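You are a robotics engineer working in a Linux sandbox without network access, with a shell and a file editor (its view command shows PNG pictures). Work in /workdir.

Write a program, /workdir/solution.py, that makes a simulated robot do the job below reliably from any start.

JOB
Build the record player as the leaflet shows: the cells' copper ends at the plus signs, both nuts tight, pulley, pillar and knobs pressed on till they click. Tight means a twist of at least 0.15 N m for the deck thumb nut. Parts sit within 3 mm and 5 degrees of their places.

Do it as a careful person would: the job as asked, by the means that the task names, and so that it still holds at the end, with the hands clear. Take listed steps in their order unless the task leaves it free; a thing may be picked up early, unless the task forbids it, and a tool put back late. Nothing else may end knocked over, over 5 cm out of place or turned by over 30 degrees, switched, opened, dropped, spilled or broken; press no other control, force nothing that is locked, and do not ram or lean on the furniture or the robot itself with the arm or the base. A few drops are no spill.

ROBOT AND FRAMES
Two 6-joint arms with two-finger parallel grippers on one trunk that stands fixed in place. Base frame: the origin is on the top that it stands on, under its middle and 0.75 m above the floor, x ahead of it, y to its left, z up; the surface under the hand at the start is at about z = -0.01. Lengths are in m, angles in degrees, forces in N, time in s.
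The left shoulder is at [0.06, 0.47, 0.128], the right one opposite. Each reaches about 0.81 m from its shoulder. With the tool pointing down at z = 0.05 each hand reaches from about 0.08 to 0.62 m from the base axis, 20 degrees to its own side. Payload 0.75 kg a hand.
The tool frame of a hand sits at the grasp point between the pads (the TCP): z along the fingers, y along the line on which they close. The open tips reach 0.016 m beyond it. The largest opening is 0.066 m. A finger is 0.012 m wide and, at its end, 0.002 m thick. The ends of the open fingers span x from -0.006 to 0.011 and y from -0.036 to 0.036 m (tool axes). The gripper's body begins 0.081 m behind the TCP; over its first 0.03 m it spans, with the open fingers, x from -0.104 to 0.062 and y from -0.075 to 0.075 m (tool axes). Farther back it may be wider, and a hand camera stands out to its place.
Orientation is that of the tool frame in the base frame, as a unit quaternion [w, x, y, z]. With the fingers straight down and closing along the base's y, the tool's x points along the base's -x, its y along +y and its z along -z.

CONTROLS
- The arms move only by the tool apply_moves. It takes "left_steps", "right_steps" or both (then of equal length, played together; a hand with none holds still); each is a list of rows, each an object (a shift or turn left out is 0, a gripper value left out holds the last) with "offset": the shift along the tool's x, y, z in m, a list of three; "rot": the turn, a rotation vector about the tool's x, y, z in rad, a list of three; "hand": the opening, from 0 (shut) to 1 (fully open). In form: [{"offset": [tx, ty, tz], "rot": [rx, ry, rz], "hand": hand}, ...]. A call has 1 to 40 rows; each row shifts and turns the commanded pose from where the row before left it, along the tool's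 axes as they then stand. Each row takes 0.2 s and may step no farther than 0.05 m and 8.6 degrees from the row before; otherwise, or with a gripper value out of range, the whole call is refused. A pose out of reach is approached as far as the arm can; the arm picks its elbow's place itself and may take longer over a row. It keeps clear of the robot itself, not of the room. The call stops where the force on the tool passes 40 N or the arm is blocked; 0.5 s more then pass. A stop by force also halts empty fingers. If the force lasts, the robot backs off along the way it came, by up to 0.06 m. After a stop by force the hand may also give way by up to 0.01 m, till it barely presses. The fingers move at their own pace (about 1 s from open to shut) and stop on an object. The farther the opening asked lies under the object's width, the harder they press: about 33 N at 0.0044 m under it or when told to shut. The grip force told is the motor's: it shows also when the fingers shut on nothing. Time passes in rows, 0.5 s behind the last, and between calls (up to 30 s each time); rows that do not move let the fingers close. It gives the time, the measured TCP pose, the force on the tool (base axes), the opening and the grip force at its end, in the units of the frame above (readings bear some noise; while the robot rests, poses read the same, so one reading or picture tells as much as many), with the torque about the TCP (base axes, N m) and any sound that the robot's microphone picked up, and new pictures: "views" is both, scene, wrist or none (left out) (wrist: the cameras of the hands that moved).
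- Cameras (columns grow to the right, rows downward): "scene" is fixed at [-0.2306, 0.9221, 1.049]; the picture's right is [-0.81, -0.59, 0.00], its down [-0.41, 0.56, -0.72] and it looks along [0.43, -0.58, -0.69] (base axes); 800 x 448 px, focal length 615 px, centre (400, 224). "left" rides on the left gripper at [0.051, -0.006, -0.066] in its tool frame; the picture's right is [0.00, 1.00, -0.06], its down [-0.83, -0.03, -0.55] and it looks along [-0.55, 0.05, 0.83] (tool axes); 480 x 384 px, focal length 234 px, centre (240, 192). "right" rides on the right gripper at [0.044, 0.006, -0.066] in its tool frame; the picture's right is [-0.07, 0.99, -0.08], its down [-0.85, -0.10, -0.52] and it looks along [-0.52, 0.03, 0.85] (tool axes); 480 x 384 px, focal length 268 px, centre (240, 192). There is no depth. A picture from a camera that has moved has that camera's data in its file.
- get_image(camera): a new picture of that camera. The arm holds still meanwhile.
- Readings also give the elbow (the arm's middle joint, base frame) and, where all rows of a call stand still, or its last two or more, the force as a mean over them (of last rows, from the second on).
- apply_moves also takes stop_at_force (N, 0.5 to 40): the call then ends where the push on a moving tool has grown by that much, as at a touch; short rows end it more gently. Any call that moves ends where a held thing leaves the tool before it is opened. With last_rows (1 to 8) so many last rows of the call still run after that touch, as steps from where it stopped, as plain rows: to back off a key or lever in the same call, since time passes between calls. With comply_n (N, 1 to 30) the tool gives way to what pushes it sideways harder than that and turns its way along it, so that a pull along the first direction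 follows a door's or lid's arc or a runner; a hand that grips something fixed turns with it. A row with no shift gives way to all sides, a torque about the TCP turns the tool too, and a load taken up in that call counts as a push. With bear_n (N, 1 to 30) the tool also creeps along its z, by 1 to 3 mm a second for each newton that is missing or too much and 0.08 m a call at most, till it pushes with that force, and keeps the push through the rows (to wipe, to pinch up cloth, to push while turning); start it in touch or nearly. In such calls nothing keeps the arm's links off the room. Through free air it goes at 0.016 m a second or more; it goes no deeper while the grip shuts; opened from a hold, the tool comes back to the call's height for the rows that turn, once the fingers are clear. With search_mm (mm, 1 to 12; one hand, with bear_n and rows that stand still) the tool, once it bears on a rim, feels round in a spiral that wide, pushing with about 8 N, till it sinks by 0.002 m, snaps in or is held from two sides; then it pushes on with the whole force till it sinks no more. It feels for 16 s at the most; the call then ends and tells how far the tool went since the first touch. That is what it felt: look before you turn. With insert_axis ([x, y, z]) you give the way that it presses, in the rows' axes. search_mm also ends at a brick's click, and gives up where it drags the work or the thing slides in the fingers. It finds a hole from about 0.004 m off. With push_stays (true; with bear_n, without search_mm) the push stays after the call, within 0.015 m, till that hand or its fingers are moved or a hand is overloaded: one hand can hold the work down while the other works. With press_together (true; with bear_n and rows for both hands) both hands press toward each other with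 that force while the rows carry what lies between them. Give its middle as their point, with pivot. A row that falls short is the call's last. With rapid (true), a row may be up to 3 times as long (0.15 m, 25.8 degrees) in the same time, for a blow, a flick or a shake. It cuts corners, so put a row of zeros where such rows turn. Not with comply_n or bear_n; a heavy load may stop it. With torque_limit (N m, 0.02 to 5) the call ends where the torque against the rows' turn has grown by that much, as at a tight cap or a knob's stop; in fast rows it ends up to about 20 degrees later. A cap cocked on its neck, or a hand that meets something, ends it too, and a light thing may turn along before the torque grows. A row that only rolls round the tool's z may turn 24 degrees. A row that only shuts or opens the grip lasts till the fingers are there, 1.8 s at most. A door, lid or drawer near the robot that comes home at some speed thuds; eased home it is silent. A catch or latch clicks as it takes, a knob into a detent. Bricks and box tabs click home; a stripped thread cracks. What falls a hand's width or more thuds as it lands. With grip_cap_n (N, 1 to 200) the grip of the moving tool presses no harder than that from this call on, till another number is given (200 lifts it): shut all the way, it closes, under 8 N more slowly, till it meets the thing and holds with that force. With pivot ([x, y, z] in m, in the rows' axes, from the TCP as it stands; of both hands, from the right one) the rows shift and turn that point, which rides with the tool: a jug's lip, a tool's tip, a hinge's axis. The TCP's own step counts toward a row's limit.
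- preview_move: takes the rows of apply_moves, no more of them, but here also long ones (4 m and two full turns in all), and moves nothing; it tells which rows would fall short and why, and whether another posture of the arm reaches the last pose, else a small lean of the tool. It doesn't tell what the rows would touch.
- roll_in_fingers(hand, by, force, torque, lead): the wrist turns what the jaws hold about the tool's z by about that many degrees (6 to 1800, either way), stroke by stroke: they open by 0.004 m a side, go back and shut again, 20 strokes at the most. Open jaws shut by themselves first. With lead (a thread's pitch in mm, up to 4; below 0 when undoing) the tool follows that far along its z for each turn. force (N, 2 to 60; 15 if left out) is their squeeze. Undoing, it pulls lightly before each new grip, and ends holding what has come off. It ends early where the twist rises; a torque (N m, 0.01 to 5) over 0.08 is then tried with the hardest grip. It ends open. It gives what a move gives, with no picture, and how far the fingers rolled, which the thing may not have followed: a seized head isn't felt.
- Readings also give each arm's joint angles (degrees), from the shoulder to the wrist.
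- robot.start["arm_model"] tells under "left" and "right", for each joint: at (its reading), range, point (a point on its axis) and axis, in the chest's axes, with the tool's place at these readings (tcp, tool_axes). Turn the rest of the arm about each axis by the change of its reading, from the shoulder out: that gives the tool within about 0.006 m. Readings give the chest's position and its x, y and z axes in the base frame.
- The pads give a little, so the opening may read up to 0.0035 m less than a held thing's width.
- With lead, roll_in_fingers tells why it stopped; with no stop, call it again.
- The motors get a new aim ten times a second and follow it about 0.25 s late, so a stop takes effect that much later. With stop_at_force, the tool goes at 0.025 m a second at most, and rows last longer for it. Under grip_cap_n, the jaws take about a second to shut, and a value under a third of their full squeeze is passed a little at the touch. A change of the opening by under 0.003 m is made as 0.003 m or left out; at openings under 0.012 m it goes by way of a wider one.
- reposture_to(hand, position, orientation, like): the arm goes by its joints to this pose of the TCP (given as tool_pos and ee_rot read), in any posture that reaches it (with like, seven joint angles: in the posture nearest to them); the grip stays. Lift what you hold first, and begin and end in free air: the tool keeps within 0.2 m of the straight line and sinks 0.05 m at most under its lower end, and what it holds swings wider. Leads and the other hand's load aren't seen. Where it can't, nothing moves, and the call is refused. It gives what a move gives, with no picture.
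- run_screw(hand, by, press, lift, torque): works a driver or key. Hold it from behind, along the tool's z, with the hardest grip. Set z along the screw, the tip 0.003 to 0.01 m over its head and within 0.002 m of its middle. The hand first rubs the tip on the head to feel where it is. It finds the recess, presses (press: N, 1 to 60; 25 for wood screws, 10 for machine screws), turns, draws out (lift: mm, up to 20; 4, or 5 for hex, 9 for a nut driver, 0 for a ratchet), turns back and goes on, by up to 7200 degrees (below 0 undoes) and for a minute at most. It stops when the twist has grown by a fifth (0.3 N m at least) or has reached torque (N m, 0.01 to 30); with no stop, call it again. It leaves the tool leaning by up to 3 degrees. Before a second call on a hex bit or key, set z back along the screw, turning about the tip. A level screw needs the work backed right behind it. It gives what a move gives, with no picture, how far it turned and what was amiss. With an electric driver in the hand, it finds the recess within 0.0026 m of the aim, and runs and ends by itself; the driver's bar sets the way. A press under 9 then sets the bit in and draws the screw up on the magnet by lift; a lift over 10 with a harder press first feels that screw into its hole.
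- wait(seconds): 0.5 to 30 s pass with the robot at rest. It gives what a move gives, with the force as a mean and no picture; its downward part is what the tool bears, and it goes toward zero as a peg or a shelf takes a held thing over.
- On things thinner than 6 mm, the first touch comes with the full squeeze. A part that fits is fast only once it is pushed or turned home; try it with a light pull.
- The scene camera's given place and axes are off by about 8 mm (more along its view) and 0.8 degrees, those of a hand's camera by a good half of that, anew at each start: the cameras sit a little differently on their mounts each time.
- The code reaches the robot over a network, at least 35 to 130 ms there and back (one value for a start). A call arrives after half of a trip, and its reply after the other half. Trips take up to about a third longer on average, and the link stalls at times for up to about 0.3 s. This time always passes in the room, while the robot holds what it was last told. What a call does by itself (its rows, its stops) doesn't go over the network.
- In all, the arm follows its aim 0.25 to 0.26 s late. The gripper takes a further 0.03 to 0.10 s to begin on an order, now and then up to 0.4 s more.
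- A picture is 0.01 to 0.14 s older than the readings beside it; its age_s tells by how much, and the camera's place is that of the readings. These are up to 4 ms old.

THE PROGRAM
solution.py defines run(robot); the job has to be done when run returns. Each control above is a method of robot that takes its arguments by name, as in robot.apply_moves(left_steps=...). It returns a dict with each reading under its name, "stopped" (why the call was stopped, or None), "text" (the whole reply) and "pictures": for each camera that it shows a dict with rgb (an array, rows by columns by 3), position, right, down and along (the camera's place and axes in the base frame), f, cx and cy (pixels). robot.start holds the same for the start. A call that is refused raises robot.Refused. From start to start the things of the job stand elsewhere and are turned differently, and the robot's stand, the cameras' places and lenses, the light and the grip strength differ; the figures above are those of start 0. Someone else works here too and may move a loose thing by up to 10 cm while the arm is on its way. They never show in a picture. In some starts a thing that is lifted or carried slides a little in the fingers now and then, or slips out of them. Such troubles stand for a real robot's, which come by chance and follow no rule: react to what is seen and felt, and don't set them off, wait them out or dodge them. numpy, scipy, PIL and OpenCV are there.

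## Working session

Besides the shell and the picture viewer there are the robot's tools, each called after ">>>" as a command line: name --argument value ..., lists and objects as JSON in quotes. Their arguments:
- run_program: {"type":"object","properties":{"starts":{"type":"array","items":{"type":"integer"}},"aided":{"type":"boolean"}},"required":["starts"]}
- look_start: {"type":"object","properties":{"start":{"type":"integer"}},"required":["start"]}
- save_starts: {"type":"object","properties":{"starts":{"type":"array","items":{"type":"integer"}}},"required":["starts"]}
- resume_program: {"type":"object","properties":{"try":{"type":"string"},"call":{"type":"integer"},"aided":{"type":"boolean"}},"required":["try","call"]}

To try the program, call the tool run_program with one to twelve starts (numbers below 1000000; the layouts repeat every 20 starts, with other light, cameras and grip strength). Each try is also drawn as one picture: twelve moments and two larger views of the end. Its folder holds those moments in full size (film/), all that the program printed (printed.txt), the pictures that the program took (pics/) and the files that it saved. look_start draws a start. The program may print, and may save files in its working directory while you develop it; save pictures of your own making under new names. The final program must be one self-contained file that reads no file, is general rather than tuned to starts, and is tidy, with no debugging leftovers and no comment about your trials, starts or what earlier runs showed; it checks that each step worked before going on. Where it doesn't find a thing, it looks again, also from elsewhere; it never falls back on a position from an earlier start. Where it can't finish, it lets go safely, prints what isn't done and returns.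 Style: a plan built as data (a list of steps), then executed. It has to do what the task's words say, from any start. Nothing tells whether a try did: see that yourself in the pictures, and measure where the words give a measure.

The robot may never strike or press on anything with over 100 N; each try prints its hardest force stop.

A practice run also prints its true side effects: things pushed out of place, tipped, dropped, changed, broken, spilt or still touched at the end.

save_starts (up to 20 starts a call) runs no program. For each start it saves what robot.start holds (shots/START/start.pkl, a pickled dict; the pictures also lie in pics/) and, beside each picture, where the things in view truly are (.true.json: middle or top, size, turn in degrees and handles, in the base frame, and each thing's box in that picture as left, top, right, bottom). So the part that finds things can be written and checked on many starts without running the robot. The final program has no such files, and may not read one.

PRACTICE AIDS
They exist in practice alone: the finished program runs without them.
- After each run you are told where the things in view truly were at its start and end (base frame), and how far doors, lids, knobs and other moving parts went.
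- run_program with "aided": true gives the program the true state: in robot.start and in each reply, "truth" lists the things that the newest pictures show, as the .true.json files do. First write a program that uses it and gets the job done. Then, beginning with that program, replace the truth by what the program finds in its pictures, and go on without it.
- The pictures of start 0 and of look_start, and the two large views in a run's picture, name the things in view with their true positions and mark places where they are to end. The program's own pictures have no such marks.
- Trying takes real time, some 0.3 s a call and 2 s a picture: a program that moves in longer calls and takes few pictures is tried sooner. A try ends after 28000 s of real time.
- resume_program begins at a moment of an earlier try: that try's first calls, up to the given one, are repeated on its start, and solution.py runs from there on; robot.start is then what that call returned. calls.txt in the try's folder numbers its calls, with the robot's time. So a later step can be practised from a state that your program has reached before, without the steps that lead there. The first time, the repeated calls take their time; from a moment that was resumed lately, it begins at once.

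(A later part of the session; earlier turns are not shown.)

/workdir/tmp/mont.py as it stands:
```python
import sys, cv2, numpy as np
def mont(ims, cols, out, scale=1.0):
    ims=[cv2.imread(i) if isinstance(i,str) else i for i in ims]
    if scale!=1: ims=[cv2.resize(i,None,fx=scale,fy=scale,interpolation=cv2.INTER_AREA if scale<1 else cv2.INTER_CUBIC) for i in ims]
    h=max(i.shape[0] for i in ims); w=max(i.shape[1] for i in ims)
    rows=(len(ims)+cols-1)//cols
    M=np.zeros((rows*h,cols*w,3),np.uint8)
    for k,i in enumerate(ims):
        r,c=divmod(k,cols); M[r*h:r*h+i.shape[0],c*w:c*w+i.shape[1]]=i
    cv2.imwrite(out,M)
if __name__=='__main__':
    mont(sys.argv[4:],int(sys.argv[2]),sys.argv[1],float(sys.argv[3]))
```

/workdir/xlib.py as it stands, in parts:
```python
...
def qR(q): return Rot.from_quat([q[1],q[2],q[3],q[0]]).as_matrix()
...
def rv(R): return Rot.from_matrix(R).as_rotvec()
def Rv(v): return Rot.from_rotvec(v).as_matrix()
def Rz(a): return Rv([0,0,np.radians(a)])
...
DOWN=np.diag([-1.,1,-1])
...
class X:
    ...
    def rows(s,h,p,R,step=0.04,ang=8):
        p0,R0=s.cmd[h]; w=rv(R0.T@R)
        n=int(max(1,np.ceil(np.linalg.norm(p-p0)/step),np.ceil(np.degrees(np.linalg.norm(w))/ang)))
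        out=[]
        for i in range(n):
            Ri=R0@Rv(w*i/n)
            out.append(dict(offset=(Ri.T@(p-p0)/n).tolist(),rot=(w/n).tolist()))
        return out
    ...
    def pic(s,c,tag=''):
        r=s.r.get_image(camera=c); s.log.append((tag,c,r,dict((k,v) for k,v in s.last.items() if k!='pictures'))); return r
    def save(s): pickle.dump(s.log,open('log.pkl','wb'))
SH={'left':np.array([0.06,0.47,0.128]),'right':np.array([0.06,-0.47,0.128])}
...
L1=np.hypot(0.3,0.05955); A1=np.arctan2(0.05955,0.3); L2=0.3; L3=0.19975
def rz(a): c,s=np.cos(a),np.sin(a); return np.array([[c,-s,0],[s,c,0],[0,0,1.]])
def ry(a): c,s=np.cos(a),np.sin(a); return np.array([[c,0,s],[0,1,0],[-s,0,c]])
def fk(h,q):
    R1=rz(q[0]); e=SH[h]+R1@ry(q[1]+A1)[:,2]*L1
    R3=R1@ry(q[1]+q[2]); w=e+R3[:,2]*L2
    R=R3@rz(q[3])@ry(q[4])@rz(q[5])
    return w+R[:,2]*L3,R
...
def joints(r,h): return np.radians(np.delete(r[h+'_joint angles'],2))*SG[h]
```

```bash
cd /workdir; python3 - <<'E'
from xlib import *
np.set_printoptions(precision=2,suppress=True,linewidth=200)
for s in range(0,20,2):
    d=pickle.load(open(f'shots/{s}/start.pkl','rb')); print(s,[np.degrees(rv(qR(d[h+'_ee_rot'])@DOWN.T)) for h in('left','right')])
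S,n0=pickle.load(open(f'runs/005_start13/sys.pkl','rb'))
q0=S[n0][1]; p0,R0=fk('right',q0)
for h,q,r in S[n0:][2:48]:
    p,R=fk(h,q); pm=np.array(r[h+'_tool_pos']); Rm=qR(r[h+'_ee_rot']); qm=joints(r,h)
    J=np.array([np.r_[(fk(h,qm+1e-5*e)[0]-fk(h,qm)[0]),rv(fk(h,qm+1e-5*e)[1]@fk(h,qm)[1].T)]/1e-5 for e in np.eye(6)])
    print('%5.2f'%np.degrees(q-q0)[0],np.degrees(q-qm),((pm-p)*1000).round(1),-J@np.r_[r[h+'_ft_force'],r[h+'_ft_torque']])
E
```

```text
0 [array([ 1.03,  0.92, -0.34]), array([-0.8 ,  1.03,  0.34])]
2 [array([ 0.46,  0.34, -0.46]), array([-0.69,  0.92,  0.  ])]
4 [array([ 1.15,  0.69, -0.46]), array([-0.46,  1.15,  0.  ])]
6 [array([ 1.15,  0.69, -0.57]), array([-0.46,  1.03,  0.11])]
8 [array([ 1.26,  0.57, -0.46]), array([-0.34,  1.15,  0.  ])]
10 [array([ 1.38,  0.69, -0.46]), array([-0.46,  1.15,  0.  ])]
12 [array([ 1.15,  0.8 , -0.46]), array([-0.69,  0.8 ,  0.23])]
14 [array([ 1.03,  0.92, -0.57]), array([-0.34,  1.03,  0.11])]
16 [array([ 1.15,  0.92, -0.46]), array([-0.92,  0.69,  0.23])]
18 [array([ 1.15,  0.92, -0.46]), array([-1.03,  0.8 ,  0.23])]
 0.00 [-0.29  0.16  0.5   0.   -0.26 -0.29] [0.8 2.1 3.4] [ 0.21  0.9   0.97  0.23 -0.02  0.09]
 0.15 [-0.24  0.31  0.15  0.15  0.29 -0.34] [1.6 1.8 2.2] [0.14 0.91 1.16 0.11 0.16 0.07]
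 0.30 [-0.19  0.06  0.3   0.    0.34 -0.39] [1.9 2.4 2.1] [ 0.24  0.49  0.68  0.19  0.24 -0.02]
 0.45 [-0.04  0.21  0.05  0.05  0.49 -0.24] [1.5 1.1 1.4] [0.03 0.79 1.13 0.12 0.24 0.1 ]
 0.60 [-0.09  0.36  0.1   0.2   0.44 -0.39] [1.9 1.2 2.2] [0.25 0.66 1.29 0.21 0.45 0.07]
 0.75 [ 0.06  0.31  0.15 -0.05  0.39 -0.24] [1.9 1.4 2.3] [ 0.22  0.62  0.81  0.11  0.23 -0.02]
 0.90 [-0.09  0.26  0.1   0.1   0.34 -0.39] [1.4 1.5 2. ] [0.44 0.51 0.45 0.4  0.08 0.08]
 1.05 [-0.24  0.31  0.05  0.25  0.49 -0.44] [1.6 1.5 1.9] [0.2  0.85 0.86 0.23 0.01 0.1 ]
 1.20 [-0.09  0.36  0.1   0.    0.34 -0.29] [1.7 1.4 2.4] [ 0.05  0.52  0.72  0.05  0.11 -0.02]
 1.35 [-0.04  0.31  0.05  0.15  0.49 -0.24] [2.  0.9 1.9] [ 0.3   0.83  0.48  0.23 -0.17  0.06]
 1.50 [-0.09  0.26  0.2   0.3   0.34 -0.29] [2.7 1.1 2.2] [0.35 0.62 0.78 0.34 0.18 0.11]
 1.65 [ 0.06  0.31  0.25  0.05  0.39 -0.14] [2.8 1.5 2.9] [-0.09  0.71  0.79 -0.01  0.11  0.01]
 1.80 [-0.09  0.46  0.2   0.2   0.44 -0.29] [2.7 1.5 2.9] [0.1  0.58 0.78 0.17 0.19 0.11]
 1.65 [-0.24  0.01  0.05  0.05 -0.01 -0.44] [-0.3  0.9  0.4] [-0.08 -0.01 -0.91 -0.03 -0.47  0.  ]
 1.50 [-0.39 -0.14 -0.1  -0.    0.14 -0.39] [-1.1  1.4 -1.1] [-0.18  0.2  -0.07 -0.23 -0.24 -0.09]
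 1.35 [-0.54 -0.29 -0.25 -0.05  0.19 -0.44] [-2.2  1.8 -2.4] [-0.11 -0.2   0.13 -0.18  0.19 -0.09]
 1.20 [-0.59 -0.44 -0.3  -0.1   0.04 -0.49] [-3.2  1.6 -3.4] [-0.1  -0.4  -0.94 -0.19 -0.26 -0.14]
 1.05 [-0.54 -0.49 -0.35 -0.25 -0.01 -0.34] [-3.8  1.1 -4.1] [-0.08 -0.96 -0.36 -0.13  0.29 -0.08]
 0.90 [-0.59 -0.64 -0.4  -0.   -0.06 -0.49] [-4.   0.6 -4.7] [-0.16 -0.79 -0.85 -0.17 -0.12 -0.03]
 0.75 [-0.54 -0.59 -0.55 -0.15  0.09 -0.34] [-4.   0.9 -5.5] [-0.38 -1.17 -1.09 -0.25 -0.05 -0.05]
 0.60 [-0.59 -0.64 -0.3   0.1  -0.06 -0.39] [-3.1  1.1 -4.5] [-0.18 -1.11 -0.69 -0.11  0.3   0.01]
 0.45 [-0.64 -0.79 -0.05 -0.05 -0.31 -0.44] [-3.1  1.6 -4.5] [-0.53 -1.25 -0.96 -0.41  0.26 -0.09]
 0.30 [-0.69 -0.74 -0.2   0.2  -0.16 -0.49] [-3.2  1.1 -4.9] [-0.24 -0.94 -0.37 -0.22  0.25 -0.06]
 0.15 [-0.44 -0.59 -0.35 -0.05 -0.11 -0.14] [-3.1  0.7 -4.4] [-0.45 -0.65 -0.02 -0.32  0.3  -0.08]
 0.00 [-0.59 -0.74 -0.2   0.2  -0.26 -0.29] [-2.9  0.7 -5. ] [-0.19 -0.97 -1.01 -0.23  0.   -0.06]
-0.15 [-0.44 -0.69 -0.35  0.05 -0.11 -0.44] [-3.4  0.6 -5. ] [-0.08 -0.98 -0.69 -0.02  0.05 -0.02]
-0.30 [-0.59 -0.44 -0.5   0.1   0.14 -0.49] [-3.4  1.2 -4.4] [-0.4  -0.97 -0.56 -0.37  0.2  -0.04]
-0.45 [-0.44 -0.59 -0.25 -0.05 -0.01 -0.24] [-2.9  1.3 -4.3] [-0.31 -1.01 -1.49 -0.33 -0.43 -0.09]
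-0.60 [-0.59 -0.74 -0.3   0.2  -0.06 -0.39] [-2.9  0.7 -5.3] [-0.2  -1.02 -1.27 -0.19 -0.29  0.  ]
-0.60 [-0.59 -0.74 -0.3   0.2  -0.06 -0.39] [-2.9  0.7 -5.3] [-0.11 -0.92 -0.59 -0.16  0.11 -0.03]
-0.60 [-0.59 -0.74 -0.3   0.2  -0.06 -0.39] [-2.9  0.7 -5.3] [-0.21 -0.86 -0.59 -0.14  0.05  0.  ]
-0.45 [-0.44 -0.59 -0.15  0.05  0.09 -0.04] [-1.7  1.4 -3.8] [-0.04 -0.47 -0.32 -0.05  0.16 -0.06]
-0.30 [-0.29 -0.44  0.    0.1   0.24  0.11] [ 0.1  1.2 -2.2] [ 0.25 -0.38  0.87  0.18  0.72  0.01]
-0.15 [-0.14 -0.29  0.15  0.15  0.29  0.06] [ 1.7  1.  -0.8] [0.08 0.1  1.25 0.28 0.68 0.13]
 0.00 [ 0.01 -0.14  0.3   0.3   0.24  0.21] [2.7 0.6 0.6] [0.3  0.28 1.19 0.31 0.65 0.08]
 0.15 [-0.04  0.01  0.25  0.15  0.29  0.06] [2.  1.2 1.1] [0.19 0.28 0.91 0.27 0.5  0.07]
 0.30 [ 0.11  0.16  0.3  -0.    0.14  0.21] [2.2 0.9 2.2] [0.07 0.65 1.15 0.13 0.31 0.05]
 0.45 [-0.04  0.21  0.35  0.15 -0.01  0.06] [1.7 0.9 2.8] [0.32 0.37 0.35 0.22 0.05 0.04]
 0.60 [-0.09  0.26  0.2   0.3   0.14 -0.09] [1.7 0.7 2.5] [0.31 0.89 1.   0.27 0.08 0.06]
 0.75 [0.06 0.11 0.35 0.05 0.09 0.06] [2.2 1.2 2.3] [ 0.22  0.27 -0.06  0.18 -0.1  -0.01]
 0.90 [-0.09  0.06  0.5   0.2   0.14 -0.09] [2.6 1.8 3.1] [0.2  0.5  0.63 0.21 0.16 0.09]
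 0.90 [-0.09  0.06  0.5   0.2   0.14 -0.09] [2.6 1.8 3.1] [ 0.22  0.68  0.49  0.22 -0.    0.07]
 2.90 [0.31 0.26 0.4  0.1  0.54 0.41] [4.8 1.1 2.7] [0.18 0.61 0.7  0.24 0.1  0.1 ]
 0.90 [-0.89 -0.64 -0.4  -0.1  -0.16 -0.79] [-5.7  2.  -5. ] [-0.18 -0.89 -0.62 -0.26  0.05 -0.11]
 2.90 [0.01 0.16 0.7  0.1  0.04 0.41] [3.8 2.4 3.6] [0.24 0.59 0.54 0.32 0.03 0.11]
 0.90 [-0.79 -0.64 -0.6  -0.    0.24 -0.79] [-4.6  1.4 -6.2] [-0.24 -0.97 -0.64 -0.32  0.15 -0.11]
```

```bash
cd /workdir; mkdir -p dev; cat > dev/ba.py <<'E'
import sys; sys.path.insert(0,'/workdir')
from xlib import *
import cv2, scipy.sparse as sp, scipy.sparse.linalg as sl
np.set_printoptions(precision=2,suppress=True,linewidth=200)
def cam(p):
    R=np.array([p['right'],p['down'],p['along']]).T; U,_,V=np.linalg.svd(R); return np.array(p['position']),U@V
def run(d):
    L=[l for l in pickle.load(open(d+'/log.pkl','rb')) if l[1]!='scene']
    P=[l[2]['pictures'][l[1]] for l in L]; H=np.array([l[1]=='right' for l in L]).astype(int)
    G=[cv2.cvtColor(p['rgb'],cv2.COLOR_RGB2GRAY) for p in P]
    masks=[cv2.erode((np.percentile([g for g,h in zip(G,H) if h==k],85,axis=0)>75).astype(np.uint8),np.ones((13,13))) for k in(0,1)]
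    sift=cv2.SIFT_create(700,contrastThreshold=0.02,enable_precise_upscale=True); K=[];D=[]
    for g,h in zip(G,H):
        k,de=sift.detectAndCompute(g,masks[h]); K.append(np.array([a.pt for a in k])+0.5-[240,192]); D.append(np.sqrt(de/de.sum(1,keepdims=True)))
    C=[cam(p) for p in P]; F=np.array([p['f'] for p in P]); n=len(P)
    par={}
    def find(a):
        while par.setdefault(a,a)!=a: a=par[a]
        return a
    for i in range(n):
        for j in range(i):
            S=D[i]@D[j].T; b=S.argmax(1); s=np.sort(S,1)
            ok=(np.sqrt(2-2*s[:,-1].clip(0,1))<0.72*np.sqrt(2-2*s[:,-2]))&(S.argmax(0)[b]==np.arange(len(b)))
            a=np.where(ok)[0]
            if len(a)<12: continue
            E,m=cv2.findEssentialMat(K[i][a]/F[i],K[j][b[a]]/F[j],np.eye(3),cv2.RANSAC,0.99,1.0/250)
            if m is None or m.sum()<12: continue
            for u in a[m[:,0]>0]: par[find((i,u))]=find((j,b[u]))
    tr={}
    for a in list(par): tr.setdefault(find(a),[]).append(a)
    tr=[t for t in tr.values() if len(t)>=3 and len({a[0] for a in t})==len(t)]
    X=[];obs=[]
    for t in tr:
        A=np.zeros((3,3));b=np.zeros(3);ds=[]
        for i,u in t:
            r=C[i][1]@np.r_[K[i][u]/F[i],1]; r/=np.linalg.norm(r); M=np.eye(3)-np.outer(r,r); A+=M;b+=M@C[i][0]; ds.append(r)
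        x=np.linalg.solve(A+1e-9*np.eye(3),b)
        if min((x-C[i][0])@r for (i,u),r in zip(t,ds))<0.08 or np.linalg.norm(x)>5: x=C[t[0][0]][0]+ds[0]*1.5
        obs+=[(i,len(X),*K[i][u]) for i,u in t]; X.append(x)
    X=np.array(X);obs=np.array(obs); ci=obs[:,0].astype(int);pi=obs[:,1].astype(int);uv=obs[:,2:]
    cp=np.array([c[0] for c in C]);cR=np.array([c[1] for c in C]); I=np.zeros((2,4)); m=len(X)
    def res(cp,cR,X,I):
        y=np.einsum('nji,nj->ni',cR[ci],X[pi]-cp[ci]); z=y[:,:2]/y[:,2:].clip(0.02); k=I[H[ci]]
        return z*(F[ci]*(1+k[:,0]+k[:,1]*(z**2).sum(1)))[:,None]+k[:,2:]*250-uv
    for it in range(60):
        r=res(cp,cR,X,I); e=1e-6; Js=[];cols=[]
        for a in range(3):
            v=np.eye(3)[a]*e
            Js+=[(res(cp+v,cR,X,I)-r)/e,(res(cp,Rv(v)@cR,X,I)-r)/e,(res(cp,cR,X+v,I)-r)/e]; cols+=[ci*6+a,ci*6+3+a,n*6+8+pi*3+a]
        for a in range(4): Js.append((res(cp,cR,X,I+np.eye(4)[a]*e)-r)/e); cols.append(n*6+H[ci]*4+a)
        c=max(0.5,20*0.85**it); w=1/np.sqrt(1+(r**2).sum(1)/c**2)/c
        N=len(ci); rows=np.arange(2*N).reshape(N,2)
        J=sp.csr_matrix((np.concatenate([(j*w[:,None]).ravel() for j in Js]),(np.tile(rows.ravel(),len(Js)),np.concatenate([np.repeat(cc,2) for cc in cols]))),shape=(2*N,n*6+8+m*3))
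        pw=np.r_[np.tile([1/.02]*3+[1/.1]*3,n),[1e4 if it<25 else 10]*8,np.zeros(m*3)]**2
        pr=np.r_[np.array([np.r_[cp[i]-C[i][0],rv(cR[i]@C[i][1].T)] for i in range(n)]).ravel(),I.ravel(),np.zeros(m*3)]
        damp=np.r_[np.zeros(n*6+8),np.repeat(30/(np.linalg.norm(X-[.3,0,.2],axis=1)**2),3)]
        A=(J.T@J+sp.diags(pw+damp)).tocsc()
        dx=-sl.spsolve(A,J.T@(r*w[:,None]).ravel()+pw*pr,permc_spec='MMD_AT_PLUS_A')
        dc=dx[:n*6].reshape(n,6); cp=cp+dc[:,:3]; cR=Rv(dc[:,3:])@cR; I=I+dx[n*6:n*6+8].reshape(2,4); X=X+dx[n*6+8:].reshape(m,3)
    e=np.linalg.norm(res(cp,cR,X,I),axis=1); cnt=np.bincount(ci[e<1],minlength=n)
    print(d,m,len(ci),'median',np.median(e),'intr',I*[100,100,250,250],'cnt',np.percentile(cnt,[0,10,50]))
    pickle.dump(dict(cp=cp,cR=cR,C=C,H=H,cnt=cnt,read=[l[3] for l in L],X=X,obs=obs,F=F,e=e),open(d+'/ba.pkl','wb'))
for d in sys.argv[1:]: run(d)
E
time python3 dev/ba.py runs/005_start9 runs/005_start13 runs/005_start16
```

```text
runs/005_start9 1339 8746 median 0.2534941505759343 intr [[-0.22 -0.02 -0.07  0.02]
 [-0.06 -0.02  0.03 -0.25]] cnt [ 6.  23.9 70.5]
runs/005_start13 1637 9792 median 0.24300724279873942 intr [[ 0.33  0.08  0.01  0.53]
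 [ 0.13 -0.   -0.13  0.1 ]] cnt [ 0.  12.8 79.5]
runs/005_start16 1502 9576 median 0.23506100007810962 intr [[ 0.41  0.08  0.21  0.44]
 [ 0.07 -0.02  0.07 -0.4 ]] cnt [ 0.  16.9 70.5]
real	2m49.911s
user	3m20.281s
sys	0m3.976s
```

```bash
cd /workdir; cat > dev/kfit.py <<'E'
import sys; sys.path.insert(0,'/workdir')
from xlib import *
from scipy.optimize import least_squares
np.set_printoptions(precision=2,suppress=True,linewidth=200)
def frames(h,q):
    R1=rz(q[0]); s=SH[h]; e=s+R1@ry(q[1]+A1)[:,2]*L1
    R3=R1@ry(q[1]+q[2]); w=e+R3[:,2]*L2; R4=R3@rz(q[3]); R=R4@ry(q[4])@rz(q[5])
    return np.array([s,s,e,w,w,w]),np.array([[0,0,1],R1[:,1],R1[:,1],R3[:,2],R4[:,1],R[:,2]]),w+R[:,2]*L3,R
def grav(h,q):
    P,A,p,R=frames(h,q)
    ms=[(0.8,P[0]+0.68*(P[2]-P[0]),2),(0.74,P[2]+0.63*(P[3]-P[2]),3),(0.8,P[3]+R@[-0.012,0,0.085],6)]
    t=np.zeros(6)
    for m,c,k in ms: t[:k]+=(np.cross(c-P[:k],[0,0,-9.81*m])*A[:k]).sum(1)
    return t
def load(d):
    B=pickle.load(open(d+'/ba.pkl','rb')); out=[]
    S,n0=pickle.load(open(d+'/sys.pkl','rb')); cm={s[2]['t']:(s[1],S[i-1][1]) for i,s in enumerate(S)}
    for i in range(len(B['H'])):
        if B['cnt'][i]<30: continue
        h=['left','right'][B['H'][i]]; q=joints(B['read'][i],h); P,A,p,R=frames(h,q); c0,R0=B['C'][i]
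        y=np.r_[B['cp'][i]-c0,rv(B['cR'][i]@R0.T)]
        J=np.c_[np.cross(A,c0-P),A].T; qc,qp=cm[B['read'][i]['t']]
        out.append(dict(k=B['H'][i],h=h,q=q,y=y,J=J,g=grav(h,q),c=c0,R=R,dq=qc-qp,p=p,e=qc-q))
    return out
def sk(v): return np.cross(np.eye(3),v)
def fit(D,terms,show=True):
    rows=[];Y=[];W=np.r_[[1/.001]*3,[1/.003]*3]
    for o in D:
        G=np.zeros((6,7)); G[:3,:3]=np.eye(3); G[:3,3:6]=-sk(o['c']); G[3:,3:6]=np.eye(3); G[:3,6]=o['c']
        T={'off':(o['J'],.05),'flex':(o['J']*o['g'],.05),'sgn':(o['J']*np.tanh(o['g']/0.05),.03),'dir':(o['J']*np.tanh(o['dq']/0.01),.03),
           'cam':(np.block([[o['R'],np.zeros((3,3))],[np.zeros((3,3)),o['R']]]),np.r_[[.003]*3,[.006]*3]),
           'base':(np.block([[np.eye(3),-sk(o['c']-SH[o['h']])],[np.zeros((3,3)),np.eye(3)]]),np.r_[[.003]*3,[.01]*3]),
           'gain':(o['J']*(o['q']-[0,0,1.4,0,1.57,0]),.02)}
        M=np.hstack([T[t][0]*T[t][1] for t in terms]); sig=np.concatenate([np.ones(6)*T[t][1] for t in terms]); Z=np.zeros_like(M)
        rows.append(np.hstack([G*.1]+([M,Z] if o['k']==0 else [Z,M]))*W[:,None]); Y.append(o['y']*W)
    A=np.vstack(rows);Y=np.concatenate(Y); w=np.ones(len(Y))
    for it in range(8):
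        x=np.linalg.solve(A.T@(A*w[:,None])+np.eye(A.shape[1]),A.T@(Y*w)); r=Y-A@x; w=1/(1+(r/2)**2)
    r=r.reshape(-1,6)/W
    print(terms,'mad mm',np.median(abs(r[:,:3]),0)*1480,'deg',np.degrees(np.median(abs(r[:,3:]),0))*1.48)
    if show:
        print(' gauge',x[:7]*100)
        for k in(0,1):
            v=(x[7:].reshape(2,-1)[k]*sig).reshape(-1,6)
            for t,u in zip(terms,v): print('  ',k,t,np.degrees(u) if t not in('cam','base') else np.r_[u[:3]*1000,np.degrees(u[3:])])
    return r,x
if __name__=='__main__':
  for st in(9,13,16):
    D=load(f'runs/005_start{st}')
    for k in(0,1): Y=np.array([o['y'] for o in D if o['k']==k]); print(st,k,len(Y),Y[:,:3].mean(0)*1000,Y[:,:3].std(0)*1000,np.degrees(Y[:,3:].mean(0)),np.degrees(Y[:,3:].std(0)))
    for t in(['off','cam'],['off','cam','flex'],['off','cam','flex','sgn'],['off','cam','flex','dir']): fit(D,t,False)
    fit(D,['off','cam','flex','sgn','dir','gain'],st==13)
E
python3 dev/kfit.py
```

```text
9 0 40 [ 5.94 -1.84 -0.65] [4.07 2.42 3.14] [-1.03  0.14  1.12] [0.28 0.37 0.14]
9 1 37 [-6.43  2.24  1.07] [4.38 3.79 1.81] [ 2.22 -0.19  0.97] [0.33 0.91 0.66]
['off', 'cam'] mad mm [0.51 0.38 0.63] deg [0.07 0.11 0.07]
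['off', 'cam', 'flex'] mad mm [0.51 0.36 0.6 ] deg [0.09 0.1  0.07]
['off', 'cam', 'flex', 'sgn'] mad mm [0.52 0.38 0.57] deg [0.06 0.11 0.06]
['off', 'cam', 'flex', 'dir'] mad mm [0.52 0.36 0.59] deg [0.07 0.1  0.07]
['off', 'cam', 'flex', 'sgn', 'dir', 'gain'] mad mm [0.55 0.32 0.59] deg [0.06 0.08 0.05]
13 0 33 [-6.13  0.49 -3.47] [4.26 1.86 1.03] [ 2.59 -0.91 -3.63] [0.8  0.82 0.46]
13 1 38 [ 6.86 -0.62  3.69] [3.49 3.91 2.48] [-0.26  0.85 -1.81] [0.59 0.98 0.3 ]
['off', 'cam'] mad mm [0.57 0.39 0.65] deg [0.06 0.1  0.06]
['off', 'cam', 'flex'] mad mm [0.55 0.36 0.67] deg [0.04 0.11 0.06]
['off', 'cam', 'flex', 'sgn'] mad mm [0.54 0.39 0.68] deg [0.05 0.1  0.06]
['off', 'cam', 'flex', 'dir'] mad mm [0.51 0.36 0.62] deg [0.05 0.11 0.06]
['off', 'cam', 'flex', 'sgn', 'dir', 'gain'] mad mm [0.45 0.39 0.55] deg [0.06 0.1  0.06]
 gauge [  5.63  -9.56   4.69  -3.64  -0.19  34.6  -12.48]
   0 off [-0.62 -0.12  0.21  1.85  0.84  4.88]
   0 cam [ 0.29 -3.37  2.6  -0.41  0.14  0.11]
   0 flex [ 0.    0.06 -0.05  0.63  0.5   0.  ]
   0 sgn [ 0.   -0.04  0.08  0.01 -0.02 -0.07]
   0 dir [ 0.01  0.01 -0.01  0.03 -0.01  0.01]
   0 gain [0.13 0.1  0.43 0.22 0.4  0.04]
   1 off [-0.44 -0.13  0.8   0.34  0.71  3.52]
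   1 cam [-0.22 -3.79 -3.46 -0.16 -0.4   0.09]
   1 flex [ 0.    0.02 -0.15 -0.25  0.09 -0.01]
   1 sgn [ 0.   -0.05  0.29 -0.03  0.05 -0.11]
   1 dir [ 0.01  0.02  0.01 -0.01 -0.01  0.02]
   1 gain [ 0.24  0.04  0.14 -0.    0.12  0.04]
16 0 34 [-1.64  0.14 -2.01] [2.13 1.85 1.82] [-0.32 -1.29  0.54] [0.24 0.19 0.18]
16 1 38 [2.28 0.18 3.95] [1.25 1.79 1.89] [ 2.54  1.92 -1.9 ] [0.7  0.72 0.62]
['off', 'cam'] mad mm [0.6  0.48 0.65] deg [0.07 0.11 0.07]
['off', 'cam', 'flex'] mad mm [0.55 0.51 0.61] deg [0.07 0.11 0.06]
['off', 'cam', 'flex', 'sgn'] mad mm [0.58 0.52 0.6 ] deg [0.07 0.11 0.06]
['off', 'cam', 'flex', 'dir'] mad mm [0.61 0.46 0.6 ] deg [0.07 0.11 0.07]
['off', 'cam', 'flex', 'sgn', 'dir', 'gain'] mad mm [0.53 0.51 0.59] deg [0.07 0.1  0.07]
```

```bash
cd /workdir; cat > dev/views.py <<'E'
import sys; sys.path[:0]=['/workdir','/workdir/dev','/workdir/tmp']
from kfit import *
import cv2, json, io, contextlib
from mont import mont
def truth(st):
    seen={}
    for c in ['scene','left','right']:
        for t in json.load(open(f'/workdir/shots/{st%20}/pics/000_{c}.true.json'))['things']: seen[(t['name'],tuple(t['centre']))]=t
    return list(seen.values())
def baviews(st):
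    d=f'/workdir/runs/005_start{st}'
    with contextlib.redirect_stdout(io.StringIO()): r,x=fit(load(d),['off','cam','flex'],False)
    g=x[:7]*.1; B=pickle.load(open(d+'/ba.pkl','rb')); L=[l for l in pickle.load(open(d+'/log.pkl','rb')) if l[1]!='scene']
    Ri=Rv(-g[3:6]); V=[]
    G=[l[2]['pictures'][l[1]]['rgb'].mean(2) for l in L]
    masks=[cv2.erode((np.percentile([g_ for g_,h in zip(G,B['H']) if h==k],85,axis=0)>85).astype(np.uint8),np.ones((9,9))) for k in(0,1)]
    for i,l in enumerate(L):
        if B['cnt'][i]>=30: V.append(dict(rgb=l[2]['pictures'][l[1]]['rgb'],p=Ri@(B['cp'][i]-g[:3])/(1+g[6]),R=Ri@B['cR'][i],f=B['F'][i],mask=masks[B['H'][i]],h=l[1]))
    return V
def rect(V,o,ex,ey,w,h,res,k=7,maxd=1):
    u,v=np.meshgrid((np.arange(w)-w/2+.5)*res,-(np.arange(h)-h/2+.5)*res); X=o+u[...,None]*ex+v[...,None]*ey; n=np.cross(ex,ey)
    I=[];Q=[]
    for c in V:
        y=(X-c['p'])@c['R']; m=(y[...,:2]/y[...,2:].clip(.01)*c['f']+[239.5,191.5]).astype(np.float32)
        ok=cv2.remap(c['mask'],m,None,cv2.INTER_NEAREST)>0
        if not ok.any(): continue
        d=np.linalg.norm(y,axis=2); Q.append((ok*(((c['p']-X)@n)/d).clip(0)**2/d).astype(np.float16)); I.append(cv2.remap(c['rgb'],m,None,cv2.INTER_CUBIC))
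    idx=np.argsort(-np.array(Q),0)[:k]
    return np.median(np.take_along_axis(np.array(I),idx[...,None],0),0).astype(np.uint8)[...,::-1].copy()
def ticks(im,px,step=20):
    h,w=im.shape[:2]
    for a in range(-500,500,step):
        x=int(w/2+a*px);y=int(h/2-a*px)
        cv2.line(im,(x,0),(x,8),(0,255,0)); cv2.putText(im,str(a),(x-10,20),0,.35,(0,255,0)); cv2.line(im,(0,y),(8,y),(0,255,0)); cv2.putText(im,str(a),(9,y+3),0,.35,(0,255,0))
    return im
E
python3 - <<'E'
import sys; sys.path.insert(0,'dev')
from views import *
st=13;V=baviews(st); T={t['name']:t for t in truth(st)}; s=.9835
out=[]
for n,z in(('record player case',8),('deck plate',4)):
    t=T[n]; R=Rz(t['yaw']); o=np.r_[t['centre'][:2],t['foot_top_z'][0]+z*s/1000]
    out.append(ticks(rect(V,o,R[:,0],R[:,1],900,660,s/3000,3),3))
mont(out,2,'tmp/a.png')
E
```

```text
(no output)
```

View /workdir/tmp/a.png

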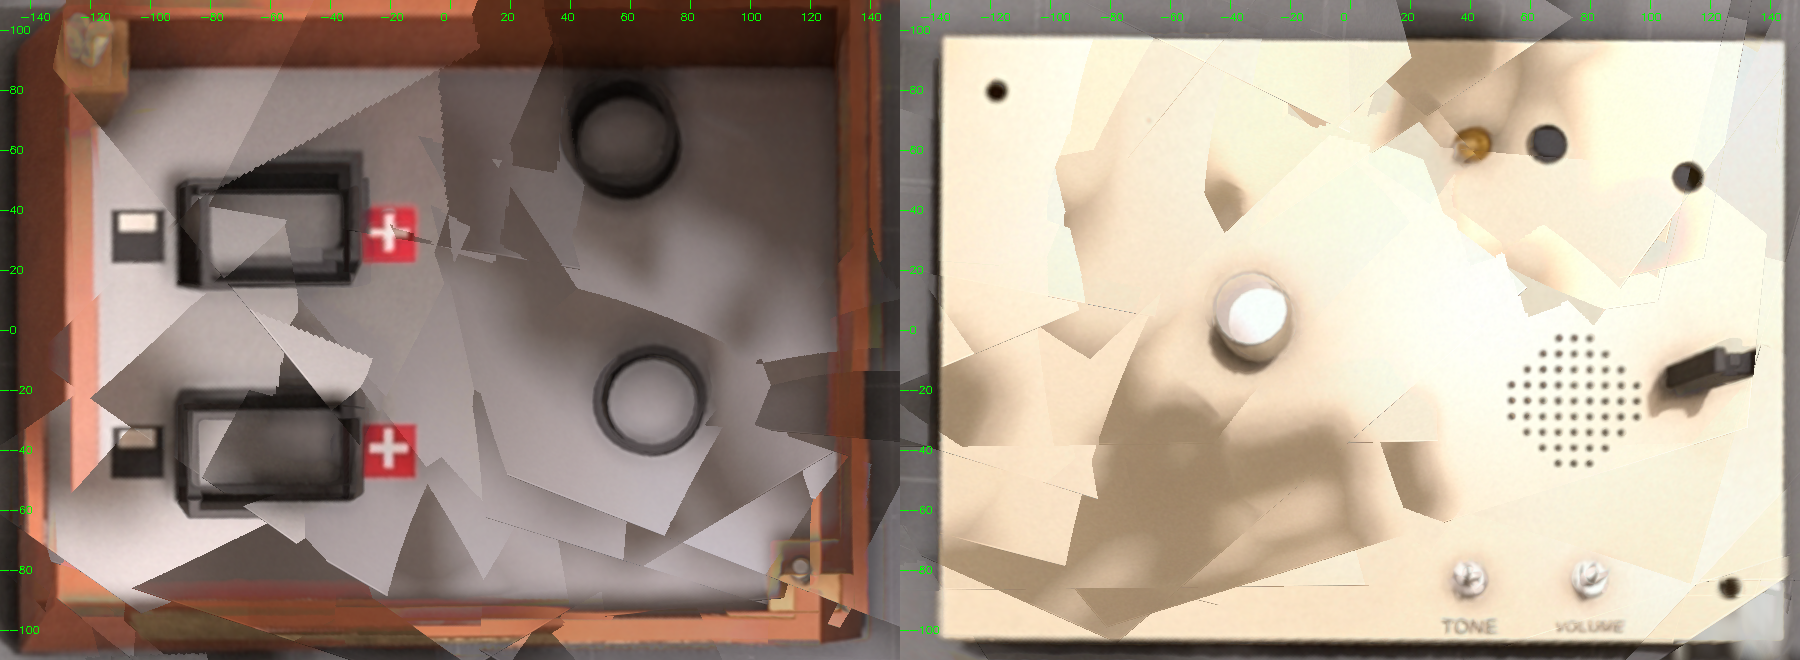

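```bash
cd /workdir
python3 - <<'E'
import sys; sys.path.insert(0,'dev')
from views import *
out=[]
W={st:baviews(st) for st in(9,13,16)}
for n,sts in[('small loudspeaker',(9,13,16)),('tone arm pillar',(16,)),('tone arm pillar',(13,)),('turntable motor',(13,16)),('counterweight',(9,16)),('tone arm',(9,16)),('baby cell',(13,16)),('idler wheel',(13,16)),('deck plate',(13,))]:
    c=[]
    for st in sts:
        for t in truth(st):
            if t['name']!=n: continue
            X=np.array(t['centre']); size=max(t['size'])
            if n=='tone arm': X=X+Rz(t['yaw'])@[0,0.045,0]; size=.06
            if n=='deck plate': X=X+Rz(t['yaw'])@[0.108,-0.012,0]; size=.04
            for v in W[st]:
                y=(X-v['p'])@v['R']; u=y[:2]/y[2]*v['f']+[240,192]; r=size*.75/y[2]*v['f']
                if y[2]>0 and r*.6<u[0]<480-r*.6 and r*.6<u[1]<384-r*.6 and v['mask'][int(u[1]),int(u[0])]:
                    c.append((r*np.hypot(*(X-v['p'])[:2])/np.linalg.norm(y),u,r,v))
    c.sort(key=lambda a:-a[0])
    for _,u,r,v in c[:2]:
        k=150/r; out.append(cv2.warpAffine(v['rgb'][...,::-1],np.array([[-k,0,150+k*u[0]],[0,-k,150+k*u[1]]]),(300,300),flags=cv2.INTER_CUBIC))
mont(out,6,'tmp/a.png')
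E
```

```text
(no output)
```

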